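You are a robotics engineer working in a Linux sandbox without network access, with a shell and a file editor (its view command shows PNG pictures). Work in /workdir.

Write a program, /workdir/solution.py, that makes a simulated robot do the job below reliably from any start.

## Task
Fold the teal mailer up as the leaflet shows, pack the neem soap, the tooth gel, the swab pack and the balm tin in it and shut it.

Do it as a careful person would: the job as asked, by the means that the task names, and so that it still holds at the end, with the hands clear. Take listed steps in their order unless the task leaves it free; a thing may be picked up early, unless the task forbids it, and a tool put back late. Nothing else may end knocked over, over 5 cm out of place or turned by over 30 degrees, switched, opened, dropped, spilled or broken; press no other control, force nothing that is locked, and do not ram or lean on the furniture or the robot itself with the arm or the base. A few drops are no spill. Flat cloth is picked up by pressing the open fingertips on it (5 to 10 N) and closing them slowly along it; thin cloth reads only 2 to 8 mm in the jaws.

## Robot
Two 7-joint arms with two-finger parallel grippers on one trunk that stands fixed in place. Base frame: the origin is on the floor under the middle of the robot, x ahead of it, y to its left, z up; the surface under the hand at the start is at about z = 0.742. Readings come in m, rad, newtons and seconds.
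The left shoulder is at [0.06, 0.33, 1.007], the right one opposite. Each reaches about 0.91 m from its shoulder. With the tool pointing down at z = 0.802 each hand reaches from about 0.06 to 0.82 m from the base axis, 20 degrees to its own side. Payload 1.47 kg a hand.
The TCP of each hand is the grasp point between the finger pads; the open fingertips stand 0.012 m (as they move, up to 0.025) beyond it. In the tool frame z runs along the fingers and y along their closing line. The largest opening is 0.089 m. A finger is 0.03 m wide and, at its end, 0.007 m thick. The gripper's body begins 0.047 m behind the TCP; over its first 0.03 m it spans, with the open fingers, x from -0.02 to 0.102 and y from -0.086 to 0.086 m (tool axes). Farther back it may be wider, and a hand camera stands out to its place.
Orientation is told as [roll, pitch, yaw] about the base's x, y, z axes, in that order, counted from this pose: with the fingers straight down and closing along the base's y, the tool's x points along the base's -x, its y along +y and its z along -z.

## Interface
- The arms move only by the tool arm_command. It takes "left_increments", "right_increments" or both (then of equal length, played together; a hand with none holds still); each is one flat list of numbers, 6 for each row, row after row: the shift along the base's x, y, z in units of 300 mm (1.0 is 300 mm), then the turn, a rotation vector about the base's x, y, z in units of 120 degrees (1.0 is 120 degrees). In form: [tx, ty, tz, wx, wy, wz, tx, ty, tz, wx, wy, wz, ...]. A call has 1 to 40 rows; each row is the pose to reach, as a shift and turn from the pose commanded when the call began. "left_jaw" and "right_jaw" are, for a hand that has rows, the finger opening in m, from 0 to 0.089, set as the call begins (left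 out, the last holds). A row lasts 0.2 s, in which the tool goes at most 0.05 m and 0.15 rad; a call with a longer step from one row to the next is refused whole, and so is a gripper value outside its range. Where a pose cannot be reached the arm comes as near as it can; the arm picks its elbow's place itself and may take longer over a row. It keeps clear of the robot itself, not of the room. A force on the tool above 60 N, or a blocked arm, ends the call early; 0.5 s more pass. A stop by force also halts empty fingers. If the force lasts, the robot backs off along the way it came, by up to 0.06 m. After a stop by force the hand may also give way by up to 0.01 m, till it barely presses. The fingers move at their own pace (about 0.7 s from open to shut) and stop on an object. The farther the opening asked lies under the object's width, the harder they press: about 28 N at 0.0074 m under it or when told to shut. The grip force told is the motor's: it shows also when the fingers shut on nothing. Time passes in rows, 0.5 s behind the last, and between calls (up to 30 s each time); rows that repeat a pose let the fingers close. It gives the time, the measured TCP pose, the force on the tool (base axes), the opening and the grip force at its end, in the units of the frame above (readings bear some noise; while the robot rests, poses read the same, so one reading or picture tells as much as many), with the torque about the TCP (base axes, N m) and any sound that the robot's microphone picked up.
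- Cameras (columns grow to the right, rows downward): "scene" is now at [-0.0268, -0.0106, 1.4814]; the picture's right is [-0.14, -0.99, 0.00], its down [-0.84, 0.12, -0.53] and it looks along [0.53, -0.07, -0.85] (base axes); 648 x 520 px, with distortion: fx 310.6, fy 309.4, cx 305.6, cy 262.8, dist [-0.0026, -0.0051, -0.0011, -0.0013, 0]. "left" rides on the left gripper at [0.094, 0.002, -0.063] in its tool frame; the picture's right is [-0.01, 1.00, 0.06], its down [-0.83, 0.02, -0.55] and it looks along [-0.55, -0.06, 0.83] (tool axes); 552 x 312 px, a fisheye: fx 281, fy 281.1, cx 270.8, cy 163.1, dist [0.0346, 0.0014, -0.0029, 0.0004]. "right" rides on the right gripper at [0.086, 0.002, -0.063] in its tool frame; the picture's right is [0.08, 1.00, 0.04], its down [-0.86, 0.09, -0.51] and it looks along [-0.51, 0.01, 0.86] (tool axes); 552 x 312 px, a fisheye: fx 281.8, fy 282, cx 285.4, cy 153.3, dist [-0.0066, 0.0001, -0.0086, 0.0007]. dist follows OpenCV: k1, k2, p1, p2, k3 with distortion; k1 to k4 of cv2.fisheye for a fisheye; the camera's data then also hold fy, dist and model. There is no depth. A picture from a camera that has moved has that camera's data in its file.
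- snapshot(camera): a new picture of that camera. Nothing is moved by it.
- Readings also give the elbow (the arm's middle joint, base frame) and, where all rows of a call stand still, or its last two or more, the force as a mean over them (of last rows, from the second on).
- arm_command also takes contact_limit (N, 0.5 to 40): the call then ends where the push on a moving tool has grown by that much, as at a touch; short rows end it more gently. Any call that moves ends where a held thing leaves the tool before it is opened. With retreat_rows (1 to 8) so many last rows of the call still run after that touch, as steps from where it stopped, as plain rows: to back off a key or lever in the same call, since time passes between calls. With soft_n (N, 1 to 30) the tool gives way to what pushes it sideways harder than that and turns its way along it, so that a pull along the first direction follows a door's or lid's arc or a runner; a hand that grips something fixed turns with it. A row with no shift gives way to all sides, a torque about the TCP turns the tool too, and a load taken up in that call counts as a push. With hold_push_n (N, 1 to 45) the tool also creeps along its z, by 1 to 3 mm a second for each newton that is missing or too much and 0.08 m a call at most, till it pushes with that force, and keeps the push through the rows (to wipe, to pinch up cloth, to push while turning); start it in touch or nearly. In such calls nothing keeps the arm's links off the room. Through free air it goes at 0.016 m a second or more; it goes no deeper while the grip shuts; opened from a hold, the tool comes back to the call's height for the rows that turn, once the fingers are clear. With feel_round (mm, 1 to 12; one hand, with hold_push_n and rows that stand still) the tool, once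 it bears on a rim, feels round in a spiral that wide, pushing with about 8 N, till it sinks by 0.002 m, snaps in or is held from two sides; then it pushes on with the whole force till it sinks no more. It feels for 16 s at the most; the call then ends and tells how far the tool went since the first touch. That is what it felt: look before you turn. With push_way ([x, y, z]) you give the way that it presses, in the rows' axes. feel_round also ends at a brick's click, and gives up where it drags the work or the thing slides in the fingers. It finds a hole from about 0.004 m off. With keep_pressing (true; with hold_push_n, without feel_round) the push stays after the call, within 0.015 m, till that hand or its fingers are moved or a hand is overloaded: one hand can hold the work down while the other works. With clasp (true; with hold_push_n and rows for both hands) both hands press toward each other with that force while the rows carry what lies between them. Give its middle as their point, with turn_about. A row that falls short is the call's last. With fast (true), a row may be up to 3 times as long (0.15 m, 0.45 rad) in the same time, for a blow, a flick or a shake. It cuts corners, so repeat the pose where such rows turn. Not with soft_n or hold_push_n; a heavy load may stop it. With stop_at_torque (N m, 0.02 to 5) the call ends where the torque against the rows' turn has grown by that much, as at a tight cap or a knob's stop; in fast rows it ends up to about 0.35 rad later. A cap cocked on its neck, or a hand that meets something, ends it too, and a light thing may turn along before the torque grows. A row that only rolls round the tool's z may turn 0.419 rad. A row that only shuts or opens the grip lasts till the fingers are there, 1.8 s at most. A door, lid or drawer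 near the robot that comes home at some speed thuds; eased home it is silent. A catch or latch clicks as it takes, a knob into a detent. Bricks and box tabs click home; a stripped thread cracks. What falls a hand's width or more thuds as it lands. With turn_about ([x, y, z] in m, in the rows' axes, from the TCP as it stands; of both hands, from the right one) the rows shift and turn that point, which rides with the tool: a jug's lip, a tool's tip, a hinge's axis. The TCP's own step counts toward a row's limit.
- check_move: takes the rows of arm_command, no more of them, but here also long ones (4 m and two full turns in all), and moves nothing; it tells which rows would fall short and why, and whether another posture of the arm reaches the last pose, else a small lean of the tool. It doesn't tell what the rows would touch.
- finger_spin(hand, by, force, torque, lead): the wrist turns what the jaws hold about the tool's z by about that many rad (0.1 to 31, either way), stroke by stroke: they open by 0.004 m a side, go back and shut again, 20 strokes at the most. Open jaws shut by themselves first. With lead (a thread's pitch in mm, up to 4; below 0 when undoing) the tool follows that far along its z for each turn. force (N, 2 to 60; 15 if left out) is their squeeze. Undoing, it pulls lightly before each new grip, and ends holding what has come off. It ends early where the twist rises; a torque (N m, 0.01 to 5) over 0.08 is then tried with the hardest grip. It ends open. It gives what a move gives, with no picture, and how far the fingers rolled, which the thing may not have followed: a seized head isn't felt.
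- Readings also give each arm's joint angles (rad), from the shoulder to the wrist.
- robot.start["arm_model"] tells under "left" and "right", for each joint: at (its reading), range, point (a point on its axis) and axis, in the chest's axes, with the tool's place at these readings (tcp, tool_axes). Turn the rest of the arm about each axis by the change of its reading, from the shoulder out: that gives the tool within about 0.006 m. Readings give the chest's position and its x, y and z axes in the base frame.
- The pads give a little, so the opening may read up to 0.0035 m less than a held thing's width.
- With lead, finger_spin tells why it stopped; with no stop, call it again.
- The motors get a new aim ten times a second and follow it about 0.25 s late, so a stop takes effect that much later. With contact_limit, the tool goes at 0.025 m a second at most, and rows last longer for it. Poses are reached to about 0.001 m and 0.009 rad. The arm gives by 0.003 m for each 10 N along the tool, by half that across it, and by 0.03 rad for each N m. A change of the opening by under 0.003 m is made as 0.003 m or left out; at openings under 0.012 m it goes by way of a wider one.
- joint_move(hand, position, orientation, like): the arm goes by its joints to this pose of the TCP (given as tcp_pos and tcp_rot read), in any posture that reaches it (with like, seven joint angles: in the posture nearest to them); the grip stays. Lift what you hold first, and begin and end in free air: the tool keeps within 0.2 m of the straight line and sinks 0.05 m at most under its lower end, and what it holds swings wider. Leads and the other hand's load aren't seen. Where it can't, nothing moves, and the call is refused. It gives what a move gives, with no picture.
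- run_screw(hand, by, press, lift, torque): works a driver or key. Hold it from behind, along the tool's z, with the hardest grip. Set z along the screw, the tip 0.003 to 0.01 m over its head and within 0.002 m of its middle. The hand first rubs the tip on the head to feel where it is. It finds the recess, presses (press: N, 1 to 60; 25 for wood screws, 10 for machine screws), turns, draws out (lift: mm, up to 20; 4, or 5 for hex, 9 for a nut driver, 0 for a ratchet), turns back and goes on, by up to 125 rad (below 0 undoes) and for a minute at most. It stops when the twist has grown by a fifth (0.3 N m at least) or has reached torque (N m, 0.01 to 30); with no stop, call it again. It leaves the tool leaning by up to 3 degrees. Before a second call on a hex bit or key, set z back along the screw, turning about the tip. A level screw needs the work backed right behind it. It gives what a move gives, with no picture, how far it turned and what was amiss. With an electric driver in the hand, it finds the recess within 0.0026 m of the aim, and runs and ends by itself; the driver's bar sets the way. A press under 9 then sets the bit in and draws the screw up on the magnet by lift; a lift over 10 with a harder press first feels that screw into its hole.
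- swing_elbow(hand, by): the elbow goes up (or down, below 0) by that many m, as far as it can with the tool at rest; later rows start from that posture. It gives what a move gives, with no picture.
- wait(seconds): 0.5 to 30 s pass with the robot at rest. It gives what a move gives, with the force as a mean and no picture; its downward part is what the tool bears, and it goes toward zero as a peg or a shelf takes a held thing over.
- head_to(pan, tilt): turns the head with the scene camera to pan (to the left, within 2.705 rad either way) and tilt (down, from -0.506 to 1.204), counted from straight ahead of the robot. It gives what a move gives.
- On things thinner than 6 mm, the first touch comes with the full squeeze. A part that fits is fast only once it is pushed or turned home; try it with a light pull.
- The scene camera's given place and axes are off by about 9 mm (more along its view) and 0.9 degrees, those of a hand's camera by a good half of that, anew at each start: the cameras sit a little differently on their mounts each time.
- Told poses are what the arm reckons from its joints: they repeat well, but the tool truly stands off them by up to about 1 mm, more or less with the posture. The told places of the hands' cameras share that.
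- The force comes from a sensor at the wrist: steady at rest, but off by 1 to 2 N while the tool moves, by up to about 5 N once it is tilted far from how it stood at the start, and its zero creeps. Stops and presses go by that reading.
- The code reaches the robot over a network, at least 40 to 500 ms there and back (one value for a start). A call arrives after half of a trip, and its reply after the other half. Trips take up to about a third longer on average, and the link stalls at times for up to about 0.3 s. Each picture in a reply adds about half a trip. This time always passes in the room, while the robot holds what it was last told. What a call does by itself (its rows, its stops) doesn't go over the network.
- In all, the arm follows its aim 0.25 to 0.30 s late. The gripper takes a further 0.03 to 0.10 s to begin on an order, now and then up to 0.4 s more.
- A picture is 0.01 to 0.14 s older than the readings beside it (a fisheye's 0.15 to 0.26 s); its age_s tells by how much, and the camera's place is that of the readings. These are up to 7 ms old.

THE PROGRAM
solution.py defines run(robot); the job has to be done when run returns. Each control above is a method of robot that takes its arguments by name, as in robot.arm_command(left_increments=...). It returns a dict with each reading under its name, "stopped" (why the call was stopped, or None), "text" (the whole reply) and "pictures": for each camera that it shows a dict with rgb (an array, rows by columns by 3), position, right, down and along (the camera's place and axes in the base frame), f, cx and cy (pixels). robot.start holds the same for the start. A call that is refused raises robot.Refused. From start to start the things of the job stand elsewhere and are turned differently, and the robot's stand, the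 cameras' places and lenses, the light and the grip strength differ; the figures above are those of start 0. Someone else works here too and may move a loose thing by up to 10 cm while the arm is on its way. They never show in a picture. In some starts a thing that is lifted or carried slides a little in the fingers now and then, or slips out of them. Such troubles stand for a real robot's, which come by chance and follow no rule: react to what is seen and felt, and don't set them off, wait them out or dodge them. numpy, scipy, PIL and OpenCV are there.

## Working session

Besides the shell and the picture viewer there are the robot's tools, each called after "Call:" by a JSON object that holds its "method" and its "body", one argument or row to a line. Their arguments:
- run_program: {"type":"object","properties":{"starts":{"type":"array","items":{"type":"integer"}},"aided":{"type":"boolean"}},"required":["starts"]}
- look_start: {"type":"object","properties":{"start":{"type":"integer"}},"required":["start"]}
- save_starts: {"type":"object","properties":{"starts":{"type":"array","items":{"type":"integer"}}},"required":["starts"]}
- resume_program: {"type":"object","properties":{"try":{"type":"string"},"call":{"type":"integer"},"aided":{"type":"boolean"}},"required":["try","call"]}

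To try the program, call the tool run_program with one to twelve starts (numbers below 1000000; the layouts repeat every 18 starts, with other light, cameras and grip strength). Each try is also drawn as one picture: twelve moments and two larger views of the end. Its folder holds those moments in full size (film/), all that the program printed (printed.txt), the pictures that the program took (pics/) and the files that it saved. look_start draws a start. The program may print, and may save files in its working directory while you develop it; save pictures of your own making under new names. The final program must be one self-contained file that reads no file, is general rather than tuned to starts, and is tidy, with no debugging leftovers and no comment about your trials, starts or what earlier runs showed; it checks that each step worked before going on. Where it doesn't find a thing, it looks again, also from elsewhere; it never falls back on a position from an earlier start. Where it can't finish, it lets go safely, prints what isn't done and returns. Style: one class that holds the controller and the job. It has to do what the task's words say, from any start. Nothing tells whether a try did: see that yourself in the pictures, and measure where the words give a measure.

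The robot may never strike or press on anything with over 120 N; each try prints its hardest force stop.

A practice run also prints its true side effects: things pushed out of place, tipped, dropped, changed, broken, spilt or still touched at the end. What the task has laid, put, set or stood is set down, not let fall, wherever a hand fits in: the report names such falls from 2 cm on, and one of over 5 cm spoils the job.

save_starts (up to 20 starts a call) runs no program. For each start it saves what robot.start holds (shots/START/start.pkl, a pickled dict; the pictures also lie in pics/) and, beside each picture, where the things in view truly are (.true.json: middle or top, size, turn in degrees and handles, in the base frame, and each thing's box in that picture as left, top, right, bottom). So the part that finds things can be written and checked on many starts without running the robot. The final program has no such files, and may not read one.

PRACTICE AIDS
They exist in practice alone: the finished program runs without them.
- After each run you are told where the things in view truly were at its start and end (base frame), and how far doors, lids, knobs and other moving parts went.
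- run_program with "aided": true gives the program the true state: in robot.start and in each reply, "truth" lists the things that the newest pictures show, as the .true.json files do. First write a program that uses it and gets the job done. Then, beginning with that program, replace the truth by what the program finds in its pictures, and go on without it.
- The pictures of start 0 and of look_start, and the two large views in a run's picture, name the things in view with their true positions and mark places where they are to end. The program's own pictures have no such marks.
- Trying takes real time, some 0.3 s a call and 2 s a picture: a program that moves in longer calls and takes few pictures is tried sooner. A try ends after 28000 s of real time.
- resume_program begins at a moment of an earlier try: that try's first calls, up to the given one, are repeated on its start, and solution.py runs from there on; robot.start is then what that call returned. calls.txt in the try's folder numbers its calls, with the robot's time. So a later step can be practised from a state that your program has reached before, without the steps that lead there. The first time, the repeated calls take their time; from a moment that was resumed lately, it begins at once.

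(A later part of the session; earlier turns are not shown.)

```bash
cd /workdir && cat src/c_vision.py src/d_survey.py
```

```text
    # ------------------------------------------------------------------ vision

    def snap(self, name):
        shot = dict(self.robot.snapshot(camera=name)["pictures"][name], name=name)
        shot["rgb"] = cv2.GaussianBlur(shot["rgb"].astype(np.float32) / 255, (0, 0), 0.7)
        shot["pose"] = pose(1000 * np.array(shot["position"]))
        shot["pose"][:3, :3] = np.transpose([shot["right"], shot["down"], shot["along"]])
        return shot

    def camera(self, shot, mounts=None):
        error = (mounts or self.mounts)[shot["name"]]
        return shot["pose"] @ pose(error[:3], error[3:])

    @staticmethod
    def project(shot, camera, points):
        x, y, z = np.moveaxis(apply(np.linalg.inv(camera), points), -1, 0)
        k = shot["dist"]
        if shot["model"] == "fisheye":
            radius = np.hypot(x, y) + 1e-9
            angle = np.minimum(np.arctan2(radius, z), 1.4)
            scale = angle * np.polyval([*k[::-1], 1], angle ** 2) / radius
            a, b = x * scale, y * scale
        else:
            x, y = np.clip([x, y] / np.maximum(z, 1), -1.5, 1.5)
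            square = x * x + y * y
            scale = np.polyval([k[4], k[1], k[0], 1], square)
            a = x * scale + 2 * k[2] * x * y + k[3] * (square + 2 * x * x)
            b = y * scale + 2 * k[3] * x * y + k[2] * (square + 2 * y * y)
        return np.stack([shot["cx"] + shot["f"] * a, shot["cy"] + shot["fy"] * b], -1)

    @staticmethod
    def sample(image, pixels):
        pixels = pixels.astype(np.float32)
        return cv2.remap(image, pixels[..., 0], pixels[..., 1], cv2.INTER_LINEAR)

    @staticmethod
    def coloured(image, colour):
        low, high, least = colour
        hue, saturation, value = np.moveaxis(cv2.cvtColor(image, cv2.COLOR_RGB2HSV), -1, 0)
        return (((hue - low) % 360 < high - low) & (saturation > least) & (value > 0.06)).astype(np.uint8)

    def from_above(self, shot, height):
        """The picture as a map of the plane at a height over the table, on GRID."""
        return self.sample(shot["rgb"], self.project(shot, self.camera(shot), GRID + (self.table + height) * Z))

    def fit(self, trace, start, spread, reaches=(8, 5, 3, 2, 2)):
        """Adjust parameters until a model's outline lies on the edges in the pictures.

        trace(x) yields, for each picture, an image that is about 1 on the thing and 0 beside it,
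        a function from parameters to the pixels of the outline, and the outward normals there.
        Returns the parameters and the share of the outline that was found.
        """
        start, spread = np.array(start, float), np.array(spread, float)
        x, share = start.copy(), 0.0
        for reach in reaches:
            slopes, gaps, count = [np.zeros((0, len(x)))], [[]], 0
            offsets = np.arange(-reach - 1.5, reach + 1.6, 0.5)
            for image, outline, normals in trace(x):
                pixels = outline(x)
                in_view = np.all((pixels > reach + 2) & (pixels < np.array(image.shape[::-1]) - reach - 3), axis=1)
                if not in_view.any():
                    continue
                profile = self.sample(image, pixels[:, None] + offsets[:, None] * normals[:, None])
                fall = profile[:, :-4] - profile[:, 4:]
                peaks = fall[:, 1:-1] * (fall[:, 1:-1] >= np.maximum(np.maximum(fall[:, :-2], fall[:, 2:]), 0.12))
                best = np.argmax(peaks * (1 - 0.4 * abs(offsets[3:-3]) / reach), axis=1)
                before, peak, after = (fall[np.arange(len(best)), best + k] for k in range(3))
                found = in_view & peaks.any(axis=1)
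                gaps.append((offsets[best + 3] + 0.25 * (after - before) / (2 * peak - before - after + 1e-9))[found])
                slopes.append(np.transpose([100 * np.sum((outline(x + nudge / 100) - pixels) * normals, axis=1)
                                            for nudge in np.diag(spread)])[found])
                count += in_view.sum()
            slopes, gaps = np.concatenate(slopes), np.concatenate(gaps)
            change = np.zeros(len(x))
            for _ in range(6):
                weighted = slopes.T / (1 + ((gaps - slopes @ change) * 4 / reach) ** 2) * (2 / reach) ** 2
                change = np.linalg.solve(weighted @ slopes + np.eye(len(x)), weighted @ gaps - (x - start) / spread)
            x += change * spread
            share = np.sum(abs(gaps - slopes @ change) < 1.5) / max(count, 1)
        return x, share

    @staticmethod
    def panel_poses(box, angles):
        """For each panel, the motion from its outline when flat to its middle plane now."""
        poses = {None: box @ pose(BOARD / 2 * Z)}
        for name, (parent, outward, outline) in PANELS.items():
            axis = np.array([outward[1], -outward[0], 0])
            poses[name] = poses[parent] @ about((*outline[0], 0), angles[name] * axis)
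        return poses

    @staticmethod
    def depth(poses, eye, rays):
        """How far each ray from the eye goes until it meets a panel."""
        nearest = np.full(len(rays), np.inf)
        for name, (_, _, outline) in PANELS.items():
            origin, local = apply(np.linalg.inv(poses[name]), eye), rays @ poses[name][:3, :3]
            way = (np.sign(origin[2]) * BOARD / 2 - origin[2]) / (local[:, 2] + 1e-12)
            corners = np.array(outline, float)
            to_hit = (origin + way[:, None] * local)[:, None, :2] - corners
            edges = np.roll(corners, -1, axis=0) - corners
            sides = edges[:, 0] * to_hit[..., 1] - edges[:, 1] * to_hit[..., 0]
            hit = (way > 0) & (np.all(sides > 0, axis=1) | np.all(sides < 0, axis=1))
            nearest[hit] = np.minimum(nearest, way)[hit]
        return nearest

    def trace_mailer(self, shot, model, x):
        """The visible outline of the mailer, for fit(); model(x) gives its panels and the camera errors."""
        poses, mounts = model(x)
        camera = self.camera(shot, mounts)
        eye, index, marks, along, outward = camera[:3, 3], [], [], [], []
        for number, (name, (_, _, outline)) in enumerate(PANELS.items()):
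            face = np.sign(apply(np.linalg.inv(poses[name]), eye)[2]) * BOARD / 2
            corners = np.array([(u, v, face) for u, v in outline])
            for a, b in zip(corners, np.roll(corners, -1, axis=0)):
                count = round(np.linalg.norm(b - a) / 6)
                index += [number] * count
                marks += [(*(a + (b - a) * (k + 0.5) / count), 1) for k in range(count)]
                along += [poses[name][:3, :3] @ unit(b - a)] * count
                outward += [poses[name][:3, :3] @ (a - corners.mean(axis=0))] * count
        index, marks, along = np.array(index), np.array(marks), np.array(along)

        def placed(panels):
            return np.einsum("nij,nj->ni", np.array([panels[name][:3] for name in PANELS])[index], marks)

        points = placed(poses)
        far = np.linalg.norm(points - eye, axis=1)
        beside = unit(np.cross(points - eye, along))
        beside *= np.sign(np.sum(beside * outward, axis=1, keepdims=True))
        shown = ((self.depth(poses, eye, unit(points - eye)) > far - 2)
                 & (self.depth(poses, eye, unit(points + 6 * beside - eye)) > far + 15))
        pixels = self.project(shot, camera, points)
        normals = unit(self.project(shot, camera, points + along) - pixels)[:, ::-1] * (1, -1)
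        normals *= np.sign(np.sum(normals * (self.project(shot, camera, points + beside) - pixels), axis=1, keepdims=True))

        def outline_at(values):
            panels, errors = model(values)
            return self.project(shot, self.camera(shot, errors), placed(panels)[shown])

        teal = shot["rgb"] @ np.float32([-1, 0.5, 0.5]) / (cv2.blur(shot["rgb"].sum(axis=2), (61, 61)) + 0.1)
        return teal / 0.2, outline_at, normals[shown]

    def footprint(self, box, eye=None):
        """The mailer as a mask on GRID, seen from straight above or cast on the table from an eye."""
        mask, poses = np.zeros(GRID.shape[:2], np.uint8), self.panel_poses(box, self.angles)
        for name, (_, _, outline) in PANELS.items():
            points = apply(poses[name], [(u, v, 0) for u, v in outline])
            if eye is not None:
                points = eye + (points - eye) * (eye[2] - self.table) / (eye[2] - points[:, 2:])
            cv2.fillConvexPoly(mask, np.round((points - GRID[0, 0])[:, 1::-1] / CELL).astype(np.int32), 1)
        return mask

    def search_mailer(self, shot):
        """The mailer's rough pose, from its teal shape anywhere on the table."""
        teal = self.coloured(self.from_above(shot, 0), TEAL).astype(np.float32)
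        matches = []
        for yaw in range(0, 360, 4):
            box = pose((500, 0, self.table), yaw * Z)
            mask = self.footprint(box, self.camera(shot)[:3, 3])
            halo = cv2.dilate(mask, np.ones((9, 9)))
            column, row, width, height = cv2.boundingRect(halo)
            template = (2.0 * mask - halo)[row:row + height, column:column + width].astype(np.float32)
            _, score, _, place = cv2.minMaxLoc(cv2.matchTemplate(teal, template, cv2.TM_CCORR))
            shift = CELL * np.array([place[1] - row, place[0] - column, 0])
            matches.append((score - 0.4 * mask.sum(), pose(shift) @ box))
        return max(matches, key=lambda match: match[0])[1]

    def fit_mailer(self, shots, box, angles):
        """Refine the mailer's pose and the angles of its half-folded creases; also returns the share found."""
        creases = [name for name, angle in angles.items() if angle % 90]

        def unpack(x):
            return box @ pose((x[0], x[1], 0), x[2] * Z), {**angles, **dict(zip(creases, x[3:]))}

        def model(x):
            return self.panel_poses(*unpack(x)), self.mounts

        best, share = self.fit(lambda x: [self.trace_mailer(shot, model, x) for shot in shots],
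                               [0, 0, 0, *(angles[name] for name in creases)],
                               [8, 8, 4] + [6] * len(creases), (10, 6, 4, 3, 2))
        return (*unpack(best), share)

    def calibrate(self, shots):
        """Find how the cameras sit on their mounts, with the flat blank as the target."""
        def unpack(x):
            return self.box @ pose((x[0], x[1], 0), x[2] * Z), dict(zip(self.mounts, x[3:].reshape(3, 6)))

        def model(x):
            box, mounts = unpack(x)
            return self.panel_poses(box, self.angles), mounts

        best, share = self.fit(lambda x: [self.trace_mailer(shot, model, x) for shot in shots], np.zeros(21),
                               [20, 20, 5] + [8, 8, 8, 1, 1, 1] * 3, (24, 18, 12, 8, 5, 3, 2, 2))
        if share < 0.6:
            raise RuntimeError("the cameras do not agree on the blank")
        self.box, self.mounts = unpack(best)
        return share

    def find_edge(self, shot):
        """The table's near edge: the straight line along which the picture turns from dark to bright."""
        bright = self.from_above(shot, 0).sum(axis=2)
        x, y = np.meshgrid(np.arange(190.0, 600.0), np.arange(-400.0, 400.0, 8), indexing="ij")
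        lines = []
        for slope in np.arange(-0.45, 0.45, 0.01):
            cells = (np.stack([y, x + slope * y], -1) - GRID[0, 0, 1::-1]) / CELL
            strips = self.sample(bright, cells)
            rise = np.median(strips[6:] - strips[:-6], axis=1)
            lines.append((rise.max(), slope, rise))
        strongest, slope, rise = max(lines, key=lambda line: line[0])
        if strongest < 0.03:
            raise RuntimeError("the table's edge was not found")
        # The table's side shows as a second step just short of the top's own edge.
        steps = [k for k in range(rise.argmax(), min(rise.argmax() + 22, len(rise) - 1))
                 if rise[k] >= max(rise[k - 1], rise[k + 1], 0.25 * strongest)]
        return np.poly1d([slope, x[steps[-1] + 3, 0]])

    def spot_goods(self, shot, names, floor=0.0):
        """Rough poses (u along the length, origin under the middle) of the named goods that a picture shows."""
        view, inward = self.from_above(shot, floor + 13), GRID[..., 0] - self.edge(GRID[..., 1])
        goods = {}
        for name in names:
            mask = self.coloured(view, COLOURS[name]) * ((inward > -30) & (inward < 560))
            for operation, size in ((cv2.MORPH_CLOSE, 5), (cv2.MORPH_OPEN, 3), (cv2.MORPH_CLOSE, 15)):  # print, specks, glare
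                mask = cv2.morphologyEx(mask, operation, cv2.getStructuringElement(cv2.MORPH_ELLIPSE, (size, size)))
            length, width, _ = self.sizes[name]
            matches = []
            for contour in cv2.findContours(mask, cv2.RETR_EXTERNAL, cv2.CHAIN_APPROX_SIMPLE)[0]:
                middle, sides, turn = cv2.minAreaRect((contour[:, 0, ::-1] * CELL + GRID[0, 0, :2]).astype(np.float32))
                misfit = abs(max(sides) - length) + abs(min(sides) - width)
                if misfit < 0.5 * (length + width):
                    matches.append((misfit, pose((*middle, self.table + floor), (turn + 90 * (sides[1] > sides[0])) * Z)))
            if matches:
                goods[name] = min(matches, key=lambda match: match[0])[1]
        return goods

    def fit_good(self, shot, name, good, spread):
        """Refine a good's pose and size; spread gives the freedom of shift, turn, length and width."""
        if name == TIN:
            rim = cos_sin(np.arange(0, 360, 15)).T / 2
        else:
            rim = np.array([(1, 1), (-1, 1), (-1, -1), (1, -1)]) / 2
        corners = np.array([(*corner, z) for corner in rim for z in (0, 1)])
        image = cv2.GaussianBlur(self.coloured(shot["rgb"], COLOURS[name]).astype(np.float32), (0, 0), 1)

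        def unpack(x):
            return good @ pose(x[:3], x[3:6]), self.sizes[name] + (x[6], x[6 if name == TIN else 7], 0)

        def pixels(x):
            placed, size = unpack(x)
            return self.project(shot, self.camera(shot), apply(placed, corners * size))

        def trace(x):
            points = pixels(x)
            hull = cv2.convexHull(points.astype(np.float32), returnPoints=False)[:, 0]
            marks, normals = [], []
            for a, b in zip(hull, np.roll(hull, -1)):
                count = 1 + int(np.linalg.norm(points[b] - points[a]) / 4)
                marks += [corners[a] + (corners[b] - corners[a]) * (k + 0.5) / count for k in range(count)]
                normals += [unit(points[b] - points[a])[::-1] * (1, -1)] * count

            def outline_at(values):
                placed, size = unpack(values)
                return self.project(shot, self.camera(shot), apply(placed, marks * size))

            yield image, outline_at, np.array(normals)

        best, share = self.fit(trace, np.zeros(8), np.add(spread, 0.01), (16, 12, 8, 5, 3, 3))
        return (*unpack(best), share)

    # ------------------------------------------------------------------ survey

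    def look_for_blank(self):
        """Turn the head until it sees the flat blank, and return its rough pose."""
        for pan in (0, 0.3, -0.3):
            self.call("head_to", pan=pan, tilt=1.0)
            shot = self.snap("scene")
            box = self.search_mailer(shot)
            if self.coloured(self.from_above(shot, 0), TEAL)[self.footprint(box) > 0].mean() > 0.7:
                return box
        raise RuntimeError("the flat mailer was not found")

    def survey(self):
        """Find the table's height by touch, then the errors of the cameras and the table's edge."""
        self.stand_back()
        self.box = self.look_for_blank()
        middle, heights, shots = apply(self.box, HUB), {}, []
        for s in HANDS:
            way = (SHOULDERS[s] - middle) * (1, 1, 0)

            def over(toward, height, yaw):
                return pose(middle + toward * unit(way) + height * Z, -s * yaw * Z) @ DOWN

            self.swing(s, over(60, 100, 40))
            self.go(s, over(60, 50, 40), jaw=0, step=15, hold=1)
            if not self.go(s, over(60, 0, 40), step=2.5, touch=4):
                raise RuntimeError("the table was not felt")
            heights[s] = self.fingertips(s)[2] + self.sag[s] - BOARD
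            self.go(s, over(60, 120, 40), jaw=OPEN)
            nearer = max(40, np.linalg.norm(way) - 520)
            for view in (over(nearer, 210, 10), over(nearer + 60, 130, 90), over(nearer, 210, 175)):
                self.swing(s, view)
                self.go(s, hold=1)
                shots.append(self.snap(HANDS[s]))
            self.stand_back(s)
        shots.append(self.snap("scene"))
        if np.linalg.norm(between(self.search_mailer(shots[-1]), self.box)[0]) > 8 or np.ptp([*heights.values()]) > 2.5:
            raise RuntimeError("the blank moved while it was measured")
        self.table = np.mean([*heights.values()])
        self.sag = {s: heights[s] - self.table for s in HANDS}
        self.aim = {s: pose(-self.sag[s] * Z) @ self.measured(s) for s in HANDS}
        self.box = self.search_mailer(shots[0])
        self.calibrate(shots)
        self.edge = self.find_edge(shots[-1])

    def locate(self, *states, hands=()):
        """Measure where the mailer is and which of some states (crease angles) it is in."""
        for _ in range(2):
            shots = [self.snap(name) for name in ("scene", *(HANDS[s] for s in hands))]

            def best_fit(start):
                return max((self.fit_mailer(shots, start, {**self.angles, **state}) for state in states or [{}]),
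                           key=lambda fit: fit[2])

            box, angles, share = best_fit(self.box)
            if share < 0.85:
                elsewhere = best_fit(self.search_mailer(shots[0]))
                box, angles, share = elsewhere if elsewhere[2] > share + 0.05 else (box, angles, share)
            if share > 0.45:
                self.box = box
                self.angles.update({name: angles[name] for name in ("back", *(states[0] if states else ()))})
                return
        raise RuntimeError("the mailer does not look as it should")

    def confirm_place(self):
        """Once a hand is on the mailer, make sure that nobody moved it meanwhile."""
        expected = self.box
        self.locate()
        shift, turn = between(expected, self.box)
        if np.linalg.norm(shift) > 8 or np.linalg.norm(turn) > 4:
            raise RuntimeError("the mailer has moved")
```

```bash
cd /workdir && cat src/e_goods.py src/f_slide.py src/y_job.py src/z_dev.py
```

```text
    # ------------------------------------------------------------------ handling goods

    def find_goods(self, names):
        """Rough poses of goods on the table, by the head camera and, for those it misses, the hand cameras."""
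        self.stand_back()
        goods = self.spot_goods(self.snap("scene"), names)
        for s, x in ((RIGHT, 420), (LEFT, 420), (RIGHT, 560), (LEFT, 560)):
            if len(goods) < len(names):
                self.swing(s, pose((x, -300 * s, self.table + 280), -25 * s * Z) @ DOWN)
                self.go(s, jaw=OPEN, hold=2)
                goods = {**self.spot_goods(self.snap(HANDS[s]), names), **goods}
                self.stand_back(s)
        for name in names:
            if name not in goods:
                raise RuntimeError(f"the {name} was not found")
        return goods

    def reachable(self, s, goal):
        joints, miss = self.posture(s, goal)
        return miss < 1 and 0.35 < joints[3] < 2.8 and abs(joints[6]) < 2.9

    def room_for_fingers(self, name, goods, yaw):
        """The gap between the open fingers, at this yaw round a good, and the other goods."""
        out = np.abs(cos_sin(yaw) if name != TIN else U[:2]) @ self.sizes[name][:2] / 2 + 7
        fingers = [(side * (out + u), v, 0) for side in (1, -1) for u in (0, FINGER_SHANK) for v in (-FINGER_HALF, 0, FINGER_HALF)]
        fingers = apply(goods[name] @ pose(turn=yaw * Z), fingers)
        return min([(abs(apply(np.linalg.inv(place), fingers)[:, :2]) - self.sizes[other][:2] / 2).max(axis=1).min()
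                    for other, place in goods.items() if other != name] + [15])

    def pick(self, s, name, good, grip, floor=0.0):
        """Look closely at a good, take it and lift it a little; returns its pose in the hand.

        grip is (yaw, lean toward the camera, shift toward the camera, depth of the fingertips).
        """
        yaw, lean, offset, depth = grip
        for _ in range(4):
            self.swing(s, good @ pose(turn=yaw * Z) @ tool(0, -1.5 * lean, 95, lean=(0, -lean), opening=OPEN))
            self.go(s, jaw=OPEN, hold=2)
            shot = self.snap(HANDS[s])
            seen = self.spot_goods(shot, [name], floor).get(name)
            if seen is None:
                raise RuntimeError(f"the {name} is not where it was")
            turn = 0 if name == TIN else (heading(seen) - heading(good) + 90) % 180 - 90
            seen = pose(seen[:3, 3] - good[:3, 3]) @ good @ pose(turn=turn * Z)
            seen, size, share = self.fit_good(shot, name, seen, (6, 6, 0, 0, 0, 10, 4, 3))
            moved, good = np.linalg.norm(between(good, seen)[0]), seen
            if moved < 15 and share > 0.55:
                break
        else:
            raise RuntimeError(f"the {name} could not be made out")
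        self.sizes[name] = size
        width = size[0] if name == TIN or yaw % 180 == 0 else size[1]
        grasp = good @ pose(turn=yaw * Z) @ tool(0, -offset, size[2] - depth, lean=(0, -lean), opening=width)
        self.go(s, pose(25 * Z) @ grasp, jaw=width + 14)
        self.reach(s, grasp)
        self.squeeze(s, name, width)
        self.carrying = s
        self.go(s, pose(30 * Z) @ grasp, step=12, hold=1)
        return np.linalg.inv(grasp) @ good

    def squeeze(self, s, name, width):
        """Close by small steps until the jaws hold, so that a light carton is not crushed."""
        for under in (4, 7, 10):
            self.go(s, jaw=width - under, hold=2)
            if self.reading[HANDS[s] + "_grip_force"] > 3:
                return
        raise RuntimeError(f"the jaws did not take the {name}")

    def release(self, s, by):
        if self.carrying == s:
            self.carrying = None
        self.go(s, jaw=self.opening(s) + by, hold=2)

    def parking_space(self, name, goods):
        """For each cell of GRID, how much room a good lying there leaves to the work and to the other goods."""
        x, y = GRID[..., 0], GRID[..., 1]
        ahead = x - self.bench()[0, 3]
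        taken = (abs(y) < 270) | ((y < 0) & (y > -350) & (ahead > 150))
        for box in self.route()[::3]:
            taken |= cv2.dilate(self.footprint(box), np.ones((11, 11))) > 0
        radius = {key: np.linalg.norm(size[:2]) / 2 for key, size in self.sizes.items()}
        room = CELL * cv2.distanceTransform((~taken).astype(np.uint8), cv2.DIST_L2, 5)
        for other, place in goods.items():
            if other != name:
                room = np.minimum(room, np.hypot(x - place[0, 3], y - place[1, 3]) - radius[other] - 20)
        stretch = np.hypot(x - SHOULDERS[LEFT][0], abs(y) - SHOULDERS[LEFT][1])
        return np.min([room - radius[name], stretch - 350, 660 - stretch], axis=0)

    def park(self, name, goods):
        """Put a good aside on the nearest bare spot that is out of the way."""
        good = goods[name]
        s = LEFT if good[1, 3] > 0 else RIGHT
        view = cv2.GaussianBlur(self.from_above(self.snap("scene"), 0), (0, 0), 1)
        rough = cv2.morphologyEx(view, cv2.MORPH_GRADIENT, np.ones((3, 3))).max(axis=2) > 0.12 * view.max(axis=2)
        way = np.linalg.norm(GRID[..., :2] - good[:2, 3], axis=2)
        bare = CELL * cv2.distanceTransform((~rough | (way < 70)).astype(np.uint8), cv2.DIST_L2, 5) > 60
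        inward = GRID[..., 0] - self.edge(GRID[..., 1])
        free = bare & (self.parking_space(name, goods) > 12) & (abs(inward - 200) < 135) & (abs(GRID[..., 1] + 400 * s) < 115)
        if not free.any():
            raise RuntimeError(f"there is no room to put the {name} aside")
        shift = (GRID[free][way[free].argmin()] - good[:3, 3]) * (1, 1, 0)
        yaws = {TIN: range(0, 360, 30), SOAP: (90, 270, 0, 180)}.get(name, (90, 270))
        yaws = sorted(yaws, key=lambda yaw: abs((heading(good) + yaw + 90 * s + 180) % 360 - 180) / 90
                      - self.room_for_fingers(name, goods, yaw))
        grips = ((yaw, lean, 0, 12 - abs(lean) / 8) for lean in (0, 25, -25) for yaw in yaws
                 if all(self.reachable(s, pose(move) @ good @ pose(turn=yaw * Z) @ tool(0, 0, 8, lean=(0, -lean)))
                        for move in (0 * Z, 90 * Z, shift)))
        grip = next(grips, None)
        if grip is None:
            raise RuntimeError(f"the {name} is out of reach")
        held = self.pick(s, name, good, grip)
        shift += (good[:3, 3] - (self.aim[s] @ held)[:3, 3]) * (1, 1, 0)
        self.go(s, pose(shift) @ self.aim[s], step=25)
        self.go(s, pose(-30 * Z) @ self.aim[s], step=6)
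        self.release(s, 12)
        self.go(s, pose(90 * Z) @ self.aim[s])

    def make_room(self, names):
        """Put aside each good that lies in the way of the work or is hard to get at."""
        for _ in range(3 * len(names)):
            goods = self.find_goods(names)
            cells = {name: tuple(np.round((place[:2, 3] - GRID[0, 0, :2]) / CELL).astype(int)) for name, place in goods.items()}
            awkward = [name for name in names if self.parking_space(name, goods)[cells[name]] < 0]
            if not awkward:
                return goods
            self.park(min(awkward, key=lambda name: self.parking_space(name, {})[cells[name]]), goods)
        raise RuntimeError("the goods could not be put aside")

    # ------------------------------------------------------------------ sliding the flat blank

    def upright_frame(self, x, y):
        return pose((x, y, self.table), -90 * Z)

    def brink(self):
        """Where the blank's front wall overhangs the table, so that a finger gets under it."""
        x = self.edge(15) + 64
        return self.upright_frame(x, np.interp(x, (320, 400), (70, 30)))

    def bench(self):
        """Where the mailer stands for the rest of the job: farther out once its lid is off the table."""
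        roomy = min(self.edge(0) + 190, 470) if self.angles["back"] > 60 else 405
        return self.upright_frame(max(roomy, *(self.edge([-150, 150]) + 75)), 0)

    def route(self):
        """Poses by which the flat blank gets to the brink: to the middle, round, then forward; none once it is there."""
        goal, yaw = self.brink(), heading(self.box)
        if self.angles["front"] > 40 or abs(yaw) < 5 and np.all(abs(goal - self.box)[:2, 3] < (11, 20)):
            return []
        stops = [(apply(self.box, HUB), yaw)]
        if abs(yaw) > 6:
            ahead = (max(goal[0, 3], 405) + HUB[1], max(self.edge(0) + 180, 440))
            stops += [((np.interp(abs(turned), (5, 50), ahead), 0, self.table), turned) for turned in (yaw, np.clip(yaw, -50, 50), 0)]
        stops = [np.array([*place, turned]) for place, turned in stops + [(apply(goal, HUB), 0)]]
        steps = [step for a, b in zip(stops, stops[1:])
                 for step in np.linspace(a, b, 1 + int(np.ceil(np.linalg.norm((b - a) * (1, 1, 1, 3.6)) / 8)))[1:]]
        return [pose(step[:3], (step[3] - 90) * Z) @ pose(-HUB) for step in stops[:1] + steps]

    def stroke_length(self, route, corners):
        """How many poses of the route the hands can follow with their fingers in these corners."""
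        only_pushes = min(corners[LEFT][1], corners[RIGHT][1]) > 0
        for count, box in enumerate(route):
            tips = {s: apply(box, (*corners[s], 0)) for s in HANDS}
            for s, tip in tips.items():
                before = apply(route[max(count - 1, 0)], (*corners[s], 0))
                inward, inward_before = tip[0] - self.edge(tip[1]), before[0] - self.edge(before[1])
                if (tips[LEFT][1] - tips[RIGHT][1] < 130 or not 320 < np.linalg.norm((tip - SHOULDERS[s])[:2]) < 690
                        or -25 < inward_before < min(inward - 0.5, -5) or only_pushes and (tip - before) @ box[:3, 1] > 0.5):
                    return count
        return len(route)

    def slide_to_brink(self):
        """Slide and turn the blank with a finger of each hand in an inner corner of its outline."""
        pairs = [{s: (s * 153, 71) for s in HANDS}]
        pairs += [{s: (side * u, v), -s: (-side * 153, -71)} for u, v in ((153, 71), (92, 221)) for side in (1, -1) for s in HANDS]
        for _ in range(10):
            self.stand_back()
            self.locate()
            self.make_room(list(SIZES))
            route = self.route()
            if not route:
                return
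            corners = max(pairs, key=lambda pair: self.stroke_length(route, pair))
            route = route[:self.stroke_length(route, corners)]
            if len(route) < 2:
                break
            midway = heading(route[0] + route[-1])
            yaws = {s: 180 * round((-135 * s - midway) / 180) for s in HANDS}

            def finger(s, box, z, gap=0):
                return box @ tool(*(corners[s] + gap * np.sign(corners[s])), z, yaw=yaws[s])

            for s in HANDS:
                self.swing(s, finger(s, self.box, 90, 4))
            self.move({s: [finger(s, self.box, 15, 4)] for s in HANDS}, dict.fromkeys(HANDS, 0), step=20)
            self.move({s: [finger(s, self.box, -1, 4)] for s in HANDS}, step=4)
            if max(self.fingertips(s)[2] for s in HANDS) < self.table + 1.8:
                self.move({s: [finger(s, box, -1) for box in route] for s in HANDS}, step=8.5, hold=1)
                self.box = route[-1]
            self.move({s: [finger(s, self.box, 15, 3), finger(s, self.box, 90, 4)] for s in HANDS})
        raise RuntimeError("the blank could not be brought to the table's edge")


    # ------------------------------------------------------------------ the job

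    def let_go(self):
        """Set down what is carried, open the jaws and draw both hands clear."""
        for s in HANDS:
            if self.fingertips(s)[2] > self.table + 220:
                continue
            try:
                if self.carrying == s:
                    self.go(s, pose((self.table - self.fingertips(s)[2]) * Z) @ self.aim[s], step=4, touch=3)
                self.release(s, 14)
                backed = self.aim[s] @ pose(-90 * Z)
                self.go(s, backed, pose(40 * Z) @ backed, step=15)
            except RuntimeError as trouble:
                self.carrying = None
                print(f"while letting go: {trouble}")
        self.stand_back()

    def attempt(self, step, *arguments):
        """Run a step; if it goes wrong, let go and try it again."""
        for tries_left in range(TRIES - 1, -1, -1):
            try:
                return step(*arguments)
            except RuntimeError as trouble:
                self.let_go()
                if not tries_left:
                    raise
                print(f"{trouble}; trying again")

# ---- dev
import pickle, builtins, traceback, os, sys
np.set_printoptions(precision=1, suppress=True, linewidth=200)
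_log = open('log.txt', 'w')
def print(*a): builtins.print(*a, file=_log, flush=True)
SH = {'front wall': 'FW', 'back wall': 'BW', 'lid': 'LID', 'tuck flap': 'TUCK', 'front ear': 'fe', 'back ear': 'be', 'outer wall': 'ow', 'wall top': 'wt', 'inner wall': 'iw', 'lid wing': 'wg'}
KEEP = ('sag', 'mounts', 'table', 'edge', 'box', 'angles', 'sizes', 'carrying', 'aim', 'packed', 'layout', 'overbend')
class Dev(MailerJob):
    n = 0; truth = None; verbose = True
    def __init__(self, robot):
        super().__init__(robot); self.truth = robot.start.get('truth')
    def call(self, control, **kw):
        self.n += 1
        try: return super().call(control, **kw)
        finally:
            L = self.reading; self.truth = L.get('truth')
            fr = [f for f in traceback.extract_stack()[:-1] if f.name not in ('move', 'go', 'swing', 'call', 'stand_back', 'reach', 'withdraw', 'come_in')][-1]
            o = f'{self.n} {fr.name}:{fr.lineno} {control[:5]}'
            for s in (LEFT, RIGHT):
                h = HANDS[s]; q = L[h + '_joint angles']
                if self.box is not None and (h + '_increments' in kw or kw.get('hand') == h or np.linalg.norm(np.array(L[h + '_wrist_force']) - self.__dict__.setdefault('f0', {}).get(s, 0)) > 3):
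                    F = self.box[:3, :3].T @ np.array(L.get(h + '_mean force', L[h + '_wrist_force'])); self.__dict__.setdefault('f0', {})[s] = np.array(L[h + '_wrist_force'])
                    o += f' {h[0].upper()}{np.round(apply(np.linalg.inv(self.box), self.fingertips(s)), 1).tolist()}F{np.round(F).astype(int).tolist()}w{self.opening(s):.0f}g{L[h + "_grip_force"]:.0f}'.replace(', ', ',')
                if (h + '_increments' in kw or kw.get('hand') == h) and (q[3] > 2.82 or q[3] < 0.4 or max(abs(q[i]) for i in (0, 2, 4, 6)) > 2.95): o += f' NEAR{h[0]}' + '|'.join(f'{a:.1f}' for a in q)
            ex = [l for l in L['text'].splitlines() if not l.startswith(('clock', 'left_', 'right_', 'chest', 'head', 'left joints', 'right joints', 'stops so far'))]
            print(o, self.ang(), *[e[:110] for e in ex])
    def true_box(self):
        T = {t['name']: t for t in self.truth or []}; m = T.get('teal mailer')
        return m and pose((*(np.array(m['centre'][:2]) * 1000), self.table), m['yaw'] * Z)
    def ang(self):
        o = []; m = ''
        if self.box is None: return ''
        for t in self.truth or []:
            n = t['name']
            if 'centre' in t and 'now' not in t:
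                p = apply(np.linalg.inv(self.box), np.array(t['centre']) * 1000); y = t['yaw'] + 90 - heading(self.box)
                if n == 'teal mailer': m = f"M{np.round(p).astype(int).tolist()}y{(y + 180) % 360 - 180:.0f}t{t['tilt']} ".replace(', ', ',') + m
                elif abs(p[0]) < 150 and abs(p[1]) < 120 and self.angles['back']: m += f"{n[:4]}{np.round(p).astype(int).tolist()}y{(y + 90) % 180 - 90:.0f}t{t['tilt']} ".replace(', ', ',')
            if 'now' in t:
                n = n[12:]; k = ''
                if n.startswith(('left', 'right')): k = n[0].upper(); n = n.split(' ', 1)[1]
                k += SH[n]; old = self.__dict__.setdefault('old', {})
                if abs(t['now'] - old.get(k, 0)) > 1.5: o.append(f"{k}={t['now']:.0f}"); old[k] = t['now']
        return m + ' '.join(sorted(o))
    def snap(self, name):
        self.n += 1; real = self.robot; outer = self
        class Tap:
            def snapshot(_, camera):
                r = real.snapshot(camera=camera); outer.truth = r.get('truth')
                pickle.dump(dict(pic=r['pictures'][camera], name=camera, truth=outer.truth, state=outer.state()), open(f's{outer.n:03d}_{camera}.pkl', 'wb'))
                return r
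        self.robot = Tap()
        try: return super().snap(name)
        finally: self.robot = real
    def state(self): return {k: getattr(self, k) for k in KEEP + ('n',) if hasattr(self, k)}
    def mark(self, tag):
        pickle.dump(self.state(), open(f'state{self.n}.pkl', 'wb')); print(f'## {tag} call {self.n} t={self.reading["clock"]:.0f}', {k: round(v) for k, v in self.__dict__.get('old', {}).items()})
    def restore(self, blob):
        self.__dict__.update(pickle.loads(blob))
    def fit_mailer(self, shots, box, creases):
        r = super().fit_mailer(shots, box, creases); self.__dict__.setdefault('shares', []).append(round(r[2], 2)); return r
    def fit_good(self, shot, name, good, spread):
        r = super().fit_good(shot, name, good, spread)
        for t in self.truth or []:
            if t['name'] == name: print(f'  good {self.n} {name} err', apply(r[0], r[1] * Z / 2) - np.array(t['centre']) * 1000, f"{(heading(r[0]) - t['yaw']) % 180 - 90:.1f} t{t['tilt']}", 'size err', r[1] - np.array(t['size']) * 1000, f'share {r[2]:.2f}')
        return r
    def locate(self, *a, **k):
        self.shares = []
        try: return super().locate(*a, **k)
        finally:
            tb = self.true_box()
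            print(f'  locate {self.n}', self.box[:2, 3], f'{heading(self.box):.1f}', '/'.join(f'{x*100:.0f}' for x in self.shares), '' if tb is None else f'err {(self.box - tb)[:2, 3]} {heading(self.box) - heading(tb):.1f}', [round(self.angles[c]) for c in ('back', *(a[0] if a else ()))], self.ang())
    def calibrate(self, shots):
        sh = super().calibrate(shots); tb = self.true_box()
        z = [t['foot_top_z'][0] for t in self.truth or [] if 'foot_top_z' in t]
        print('  calib', sh, f'table {self.table:.1f}', z[:1], f'sag {self.sag[1]:.1f}', '' if tb is None else f'err {(self.box - tb)[:2, 3]} {heading(self.box) - heading(tb):.1f}')
def run(robot):
    j = Dev(robot)
    if STATE: j.restore(STATE)
    try: script(j)
    except RuntimeError as e: print('FAILED', e, traceback.format_exc().splitlines()[-9:-1:2])
    except Exception: print(traceback.format_exc())
    j.mark('end')
```

```bash
cd /workdir && cat src/g_fold.py; cat dev/e7.py; cat tmp/off.py tmp/ed.py
```

```text
    # ------------------------------------------------------------------ folding the tray

    def pressing(self, u, v, z, **how):
        """at() for a hand that holds the card down: it draws back as it presses, so as not to shove."""
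        return self.at(u, v + 0.4 * min(z - BOARD, 0), z, **how)

    @staticmethod
    def wall_states(wall):
        return [{wall: angle, **{(wall + " ear", s): -15 * (angle > 80) for s in HANDS}} for angle in (0, 15, 32, 50, 70, 87)]

    def fold_front(self):
        """The left hand holds the floor down; a right finger lifts the overhanging wall and bends it over."""
        def hold(z):
            return self.pressing(0, 25, z, yaw=180, lean=(-30, 12), spot=(FINGER_HALF, -FINGER_TIP, 0))

        def under(angle):
            c, n = cos_sin(angle)
            if angle > 80:
                return self.at(25, -END - 40 * c - 1.5 * n, 1.5 + 40 * n - 1.5 * c, yaw=180, lean=(8, 0),
                               spot=(FINGER_HALF, FINGER_TIP, 0))
            return self.at(25, -END - 48.5 * c, 1.5 + 48.5 * n, yaw=180, lean=(8, -np.interp(angle, (20, 60), (20, 0))),
                           spot=(FINGER_HALF, 0, -np.interp(angle, (0, 50), (28, 10))))

        self.slide_to_brink()
        self.swing(LEFT, hold(100))
        self.go(LEFT, hold(20), jaw=0, step=25)
        self.go(LEFT, hold(-14), step=5, hold=2)
        self.confirm_place()
        self.swing(RIGHT, self.at(50, -125, 90, yaw=180, lean=(8, 0)))
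        self.go(RIGHT, self.shifted(under(0), v=-17, z=40), jaw=0, step=25)
        self.reach(RIGHT, self.shifted(under(0), v=-15))
        self.go(RIGHT, *map(under, range(0, 156, 5)), step=10, hold=DWELL)
        self.go(RIGHT, *map(under, range(135, 64, -10)))
        self.move({LEFT: [hold(100)], RIGHT: [self.shifted(self.aim[RIGHT], u=20, v=-10, z=80)]})
        self.stand_back()
        self.locate(*self.wall_states("front"))
        if self.angles["front"] < 72:
            raise RuntimeError("the front wall does not stand")

    def take_front(self, s, lean=35):
        """Grip the front wall, leaning out of the other hand's way, and set the mailer on the bench."""
        def grip(z):
            return self.box @ about((0, -END, BOARD / 2), 3 * U) @ tool(30 * s, -END, z, yaw=-90 * s, lean=(lean * s, 0))

        self.swing(s, self.beside(s, grip(70)))
        self.locate()
        self.go(s, grip(70), jaw=40)
        self.reach(s, grip(26))
        self.go(s, jaw=0, hold=3)
        if not 1 < self.opening(s) < 2 * BOARD:
            raise RuntimeError("the front wall is not in the jaws")
        self.confirm_place()
        goal, self.box = self.bench() @ np.linalg.inv(self.box) @ self.aim[s], self.bench()
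        self.go(s, pose(4 * Z) @ self.aim[s], pose(4 * Z) @ goal, pose(-2 * Z) @ goal, step=20)

    def leave_front(self, s):
        self.go(s, pose(2 * Z) @ self.aim[s], jaw=30, hold=2)
        self.withdraw(s, pose(55 * Z) @ self.aim[s])

    def lever(self, angle):
        """The right fingers, nearly level, behind the lid when the back wall is at this angle."""
        c, n = cos_sin(angle + min(0.8 * angle, 10))
        clear = 1.5 + max(7 * n + 15 * abs(c), 13 * n + 8 * abs(c)) + 8 * max(c, 0)
        v, z = (END, 1.5) + WALL * cos_sin(angle) + (122 * c + clear * n, 122 * n - clear * c)
        return self.at(62, v, z, yaw=-90, lean=(70, 0))

    def lift_lid(self):
        """Tip the blank by its front wall to get the right fingers under the lid, and break the back crease."""
        def hold(z):
            return self.pressing(0, 2, z, yaw=90, lean=(-15, 0), spot=-FINGER_HALF * U)

        self.take_front(LEFT, lean=5)
        held = np.linalg.inv(self.box) @ pose(2 * Z) @ self.aim[LEFT]
        self.go(LEFT, self.box @ about(-150 * U, -20 * V) @ held, step=20)
        self.swing(RIGHT, self.at(200, 200, 130, yaw=-90, lean=(55, 0)))
        self.go(RIGHT, *(self.at(u, 227, 32, yaw=-90, lean=(70, 0)) for u in (150, 62)), jaw=0, step=25, hold=1)
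        self.go(LEFT, self.box @ about(-END * V, 11 * U) @ held, step=20, hold=1)
        self.go(LEFT, jaw=40, hold=3)
        self.go(LEFT, pose(55 * Z) @ self.aim[LEFT])
        self.go(LEFT, hold(75), hold(25), jaw=0)
        self.go(LEFT, hold(-8), step=4, hold=2)
        self.go(RIGHT, *map(self.lever, range(20, 76, 5)), hold=2)
        self.go(RIGHT, *map(self.lever, range(65, 20, -10)), self.shifted(self.lever(25), u=120))
        self.withdraw(LEFT, hold(80))
        self.locate(*self.wall_states("back"))
        if self.angles["back"] < 24:
            raise RuntimeError("the lid was not lifted")

    def fold_back(self):
        """Lever the back wall over by the lid, then press it down near its crease until it stays upright."""
        def hold(z):
            return self.pressing(-186, 0, z, yaw=90, lean=(-35, 0), opening=70, spot=-FINGER_HALF * U)

        def press(angle, along):
            c, n = cos_sin(angle)
            return self.at(0, END + along * c + 1.5 * n, 1.5 + along * n - 1.5 * c, yaw=-90,
                           lean=(np.interp(along, (70, 110, 140), (10, 30, 60)), 0), spot=(-FINGER_HALF, -FINGER_TIP, 0))

        if np.linalg.norm(between(self.box, self.bench())[0]) > 20:
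            self.take_front(LEFT)
            self.leave_front(LEFT)
        self.come_in(LEFT, hold(20), jaw=70)
        self.go(LEFT, hold(-7), step=4, hold=2)
        self.confirm_place()
        start = int(self.angles["back"]) - 10
        inward = [press(134, along) for along in (140, 110, 70, 40)]
        self.swing(RIGHT, self.shifted(self.lever(start), u=120, z=30))
        self.go(RIGHT, self.shifted(self.lever(start), u=100), jaw=0)
        self.go(RIGHT, *map(self.lever, range(start, 131, 4)), *inward, step=20)
        for angle in range(160, 190, 2):
            self.go(RIGHT, press(angle, 40), step=5, hold=1)
            if self.measured(RIGHT)[2, 3] - self.sag[RIGHT] < press(self.overbend, 40)[2, 3]:
                break
        self.go(RIGHT, hold=DWELL)
        self.go(RIGHT, *inward[::-1], *map(self.lever, range(120, 60, -10)))
        self.withdraw(RIGHT, self.shifted(self.lever(60), u=130))
        self.withdraw(LEFT, hold(40))
        self.locate(*self.wall_states("back"))
        if self.angles["back"] < 86:
            self.overbend += 3 * (self.angles["back"] > 78)
            raise RuntimeError("the back wall does not stand")

    def fold_ears(self, s):
        """One hand holds the front wall; the other pushes the two ears on its side round."""
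        def push(end, angle, gap=0):
            c, n = cos_sin(angle)
            along, clear = np.interp(angle, (90, 135), (32, 40)), 5.4 * abs(n) + 15 * abs(c) + 1.5 + gap
            return self.at(s * (SIDE_MIDDLE + along * c + clear * n), end * (54 - along * n + clear * c), 13,
                           yaw=-12 * s, lean=(48 * s, 0))

        self.take_front(-s)
        self.swing(s, self.beside(s, push(1, 0)))
        for end in (-1, 1):
            self.go(s, self.shifted(push(end, -35, 18), u=70 * s), push(end, -35, 12), jaw=0)
            self.go(s, *(push(end, angle) for angle in range(-30, 151, 15)), push(end, 157 + 2 * end), hold=DWELL)
            self.go(s, *(push(end, angle) for angle in range(120, 59, -20)), self.shifted(push(end, 60), u=50 * s))
        self.withdraw(s)
        self.leave_front(-s)
        ears = ("front ear", s), ("back ear", s)
        self.locate(*({ears[0]: front, ears[1]: back} for front in (89, 45, -15) for back in (89, 45, -15)))
        if min(self.angles[ear] for ear in ears) < 65:
            raise RuntimeError(f"the {HANDS[s]} ears do not stand in")

    def right_back(self, s):
        """Nudge the back wall, which the ears' folding has pushed out, to just short of upright."""
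        def behind_wing(u, gap):
            return self.at(u * s, END + 17 + gap, 105, yaw=-12 * s, lean=(48 * s, 0))

        self.come_in(s, behind_wing(190, 25), behind_wing(100, 25), jaw=0)
        self.go(s, behind_wing(100, 0), step=6, hold=3)
        self.withdraw(s, behind_wing(100, 25), behind_wing(190, 25))

    def raise_side(self, s):
        """The other hand, which holds the mailer, tips it so that a finger gets under this side and lifts it."""
        def under(angle, gap=0):
            c, n = cos_sin(angle)
            return self.at(s * (SIDE + gap + 103.5 * c), -3, 1.5 + 103.5 * n, yaw=-90 * s,
                           lean=(s * np.interp(angle, (30, 80), (35, 5)), 0),
                           spot=(FINGER_HALF, 0, -np.interp(angle, (15, 40), (8, 15))))

        held = self.aim[-s]
        self.swing(s, self.beside(s, under(20)))
        self.go(-s, self.box @ about(-100 * s * U, -9 * s * V) @ np.linalg.inv(self.box) @ pose(2 * Z) @ held)
        self.go(s, under(16, 20), under(16, -3), jaw=0, step=20, hold=2)
        self.go(-s, pose(-2 * Z) @ held, step=4, hold=2)
        self.go(s, *map(under, range(20, 106, 5)), hold=2)
        self.go(s, *map(under, range(90, 39, -10)), under(40, 30))

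    def astride(self, s, u, z, opening=36):
        """Jaws across a side wall, with the inner finger's pad at u."""
        return self.at(s * (u + opening / 2), -8, z, lean=(0, -6), opening=opening)

    def roll_side(self, s):
        """Roll the inner wall over the ears with one finger while the other backs the outer wall."""
        def arc(angle):
            c, n = cos_sin(angle)
            along = np.interp(angle, (0, 90), (42, 31.5))
            return self.astride(s, 96.5 + FINGER_TIP - along * n + 1.5 * c, RIM + along * c + 1.5 * n)

        self.go(s, self.astride(s, 200, 62), jaw=36)
        self.go(s, self.astride(s, 167, 62), self.astride(s, 137, 85), arc(0), step=15, hold=2)
        self.go(s, *map(arc, range(10, 91, 10)), hold=2)
        self.go(s, self.astride(s, 72, 46), self.astride(s, 73, 18), step=5, hold=2)

    def latch(self, s, z=8, out=2, up=4):
        self.go(s, self.astride(s, 82, 12, 18), jaw=18, hold=3)
        self.go(s, self.astride(s, INSIDE_U + out, z, 10), jaw=0, hold=4)
        self.go(s, self.astride(s, INSIDE_U + out, z + up, 10), hold=4)
        self.go(s, self.astride(s, INSIDE_U, z - 2, 10), hold=10)

    def press_top(self, s):
        self.go(s, self.astride(s, INSIDE_U, 12, 10), jaw=24, hold=3)
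        self.go(s, self.astride(s, INSIDE_U, 64, 10))
        self.go(s, self.astride(s, INSIDE_U, 60, 10), jaw=0, hold=3)
        self.go(s, self.astride(s, INSIDE_U, 38, 10), step=3, hold=5)
        self.withdraw(s, self.astride(s, INSIDE_U, 80, 10))
        self.leave_front(-s)
        self.locate(*(dict(zip([(name, s) for name in ("outer", "top", "inner")], state))
                      for state in ((90, 90, 90), (50, 40, 65), (46, 10, 0), (0, 0, 0))))
        if self.angles["outer", s] != 90:
            raise RuntimeError(f"the {HANDS[s]} wall did not lock")
def flap(b, s, top=135):
    P = b.P; v0 = 56
    def G(a, u=68): return b.about(P(s * u, v0, 152.4 + 36, yaw=-90 * s, lu=90 * s), (0, v0, 152.4), (1, 0, 0), a)
    b.place(HN[s], G(0, 120))
    mv(b, s, G(0), 40, step=0.02)
    mv(b, s, None, 0, hold=3); b.st('flap held')
    for a0, a in ((0, 60), (60, 100), (100, top)):
        mv(b, s, [G(x) for x in range(a0 + 5, a + 1, 5)], hold=2); b.st(f'flap{a}')
    mv(b, s, G(top), hold=20); b.st('dwell')
    mv(b, s, [G(x) for x in range(top, int(top * 0.62), -5)], hold=2); b.st('back')
    mv(b, s, None, 20, hold=3); b.st('open')
    mv(b, s, G(top * 0.62, 150)); b.st('out')
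def wing(b, s, pinch=24):
    P = b.P; w = 40; v0 = 55; z = 104
    def Q(u, n, w=w): return P(s * u, v0 - n + w / 2, z, yaw=-90 * s, lu=90 * s, w=w)
    def A(a):
        r = np.radians(a); d = 34
        return Q(87 + d * np.cos(r) + 1.5 * np.sin(r), d * np.sin(r) - 1.5 * np.cos(r) - 7)
    mv(b, s, [Q(150, -30), Q(121, -25)], w); b.st('behind')
    for a in (30, 60, 90):
        mv(b, s, [A(a - 20), A(a - 10), A(a)], hold=2, step=0.01); b.st(f'A{a}')
    for u in (70, 46):
        mv(b, s, Q(u, 29), step=0.005, hold=2); b.st(f'u{u}')
    mv(b, s, Q(46, pinch - 1.5, pinch), pinch, hold=25); b.st('pinch'); b.look(HN[s])
    mv(b, s, Q(46, 58, 62), 62, step=0.005, hold=2); mv(b, s, Q(135, 58, 62), step=0.02); b.st('out')
def off(b):
    m = [t for t in b.last['truth'] if t['name'] == 'teal mailer']
    if m and np.linalg.norm(np.array(m[0]['centre']) - b.c) > 0.012: raise SystemExit
def stop(b, s):
    def B(z, g=0, u=0): return b.P(u, 54.5 + g, z, yaw=180, lv=25, w=60, ref=(-15, 0, 0))
    b.place(HN[s], B(110, 50, 200 * s))
    mv(b, s, [B(50, 50, 170 * s), B(30, 40), B(25, 0)], 60, step=0.02, hold=2); b.st('stop')
def lower(b, s):
    def K(th, r=100.5): return b.P(0, 50 - r * np.sin(np.radians(th)), 50.5 + r * np.cos(np.radians(th)), w=40)
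    mv(b, s, b.shift(b.cmd[HN[s]], u=40 * s, z=130)); b.place(HN[s], b.shift(K(0), z=80, u=150 * s))
    mv(b, s, [b.shift(K(0), z=60), b.shift(K(0), z=25)], 40)
    mv(b, s, K(0), step=0.005, hold=2); b.st('on top')
    for th in (15, 30, 45, 60, 75):
        mv(b, s, [K(th - 10), K(th - 5), K(th)], hold=2); b.st(f'lid{th}'); off(b)
    mv(b, s, K(78), hold=15)
    mv(b, s, [K(t) for t in range(70, 29, -10)] + [K(30, 130)], hold=2); b.st('free'); off(b)
def tuck(b, s):
    P = b.P
    def V(th, w, a=45, c=28, ph=116):
        r = np.radians(ph)
        rear = np.array([1.5, 102 - a]); fr = np.array([-c * np.sin(r) + 1.5 * np.cos(r), 102 + c * np.cos(r) + 1.5 * np.sin(r)])
        d = (fr - rear) / np.linalg.norm(fr - rear); w = w or np.linalg.norm(fr - rear); m = rear + d * w / 2
        return b.about(P(0, 52.4 + m[0], 50.5 + m[1], yaw=-90 * s, lv=np.degrees(np.arcsin(d[1])), w=w), (0, 52.4, 50.5), (1, 0, 0), th), w
    mv(b, s, b.shift(V(50, 88)[0], z=75), 88)
    mv(b, s, V(50, 88)[0], step=0.015, hold=2); b.st('ready'); off(b)
    w = V(57, 0)[1]
    mv(b, s, V(54, 0)[0], w - 1, step=0.007, hold=4); b.st('pinch'); off(b)
    for th in (60, 65, 70, 73):
        mv(b, s, V(th, 0)[0], step=0.004, hold=2); b.st(f'th{th}'); off(b)
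    b.look(HN[s])
    mv(b, s, V(73, 70)[0], 70, step=0.005, hold=3); b.st('opened')
    mv(b, s, b.up(HN[s], 90), step=0.01, hold=3); b.st('up'); b.look(HN[s]); off(b)
def home(b, s):
    def C(z): return b.P(0, -35, z, yaw=-90 * s)
    mv(b, s, C(160), 0, hold=2)
    for z in (80, 65, 56, 52, 48, 42):
        mv(b, s, C(z), step=0.004, hold=3); b.st(f'z{z}')
    mv(b, s, C(42), hold=20)
    mv(b, s, C(120), hold=10); b.st('up'); b.look(HN[s])
    b.last = b.r.wait(seconds=10); b.n += 1; b.st('waited')
import glob,pickle,json,os,time,sys
import numpy as np, cv2
np.set_printoptions(precision=2,suppress=True,linewidth=200)
src=''.join(open(f).read() for f in sorted(glob.glob('/workdir/src/[a-y]_*.py')))
open('/workdir/tmp/job.py','w').write(src)
sys.path.insert(0,'/workdir/tmp')
from job import *
class Fake:
    def __init__(s,st): s.start=st; s.pics=st.get('pictures')
    def snapshot(s,camera): return {'pictures':s.pics}
def load(k):
    st=pickle.load(open(f'/workdir/shots/{k}/start.pkl','rb')); j=MailerJob(Fake(st))
    T={t['name']:t for c in ('left','right','scene') for t in json.load(open(f'/workdir/shots/{k}/pics/000_{c}.true.json'))['things']}
    j.table=np.mean([T['teal mailer']['foot_top_z'][0],T['teal mailer']['foot_top_z'][1]-.003,T['teal mailer']['centre'][2]-.0015])*1000
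    return j,T
STARTS=sorted(map(int,os.listdir('/workdir/shots')))
def draw(j,shot,sc=2,extra=()):
    im=cv2.resize((np.clip(shot['rgb'],0,1)**0.8*255).astype(np.uint8),None,fx=sc,fy=sc,interpolation=cv2.INTER_CUBIC)
    _,o,n=j.trace_mailer(shot,lambda x:(j.panel_poses(j.box,j.angles),j.mounts),None)
    for p in o(None): cv2.circle(im,tuple(np.round((p+.5)*sc-.5).astype(int).tolist()),1,(255,0,0),-1)
    for P in extra:
        for p in P: cv2.circle(im,tuple(np.round((p+.5)*sc-.5).astype(int).tolist()),1,(255,0,255),-1)
    return im[::-1,::-1,::-1] if shot['name']!='scene' else im[...,::-1]
def mont(ims,cols,out='/workdir/tmp/a.png'):
    H=max(i.shape[0] for i in ims);W=max(i.shape[1] for i in ims)
    ims=[cv2.copyMakeBorder(np.ascontiguousarray(i),0,H-i.shape[0],0,W-i.shape[1],0) for i in ims]
    while len(ims)%cols: ims.append(ims[0]*0)
    cv2.imwrite(out,np.vstack([np.hstack(ims[i:i+cols]) for i in range(0,len(ims),cols)]))
def snapshot(path):
    d=pickle.load(open(glob.glob('/workdir/runs/'+path)[0],'rb')); j=MailerJob.__new__(MailerJob); j.__dict__.update(d['state'])
    j.robot=Fake({'pictures':{d['name']:d['pic']}}); return j,j.snap(d['name']),d['truth']
def crop(j,shot,im,sc,r=90):
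    c=(j.project(shot,j.camera(shot),apply(j.box,(0,0,70)))*sc).astype(int)
    return im[max(c[1]-r*sc*3//4,0):c[1]+r*sc*3//4,max(c[0]-r*sc,0):c[0]+r*sc]
class F:
    def __init__(s,p): s.p='/workdir/src/'+p; s.s=open(s.p).read()
    def rep(s,a,b):
        assert s.s.count(a)>=1,a; s.s=s.s.replace(a,b); s.w(); return s
    def cut(s,a,b,new):
        i=s.s.index(a); k=s.s.index(b,i) if b else len(s.s); s.s=s.s[:i]+new+s.s[k:]; s.w(); return s
    def add(s,new): s.s+=new; s.w(); return s
    def w(s): open(s.p,'w').write(s.s)
```

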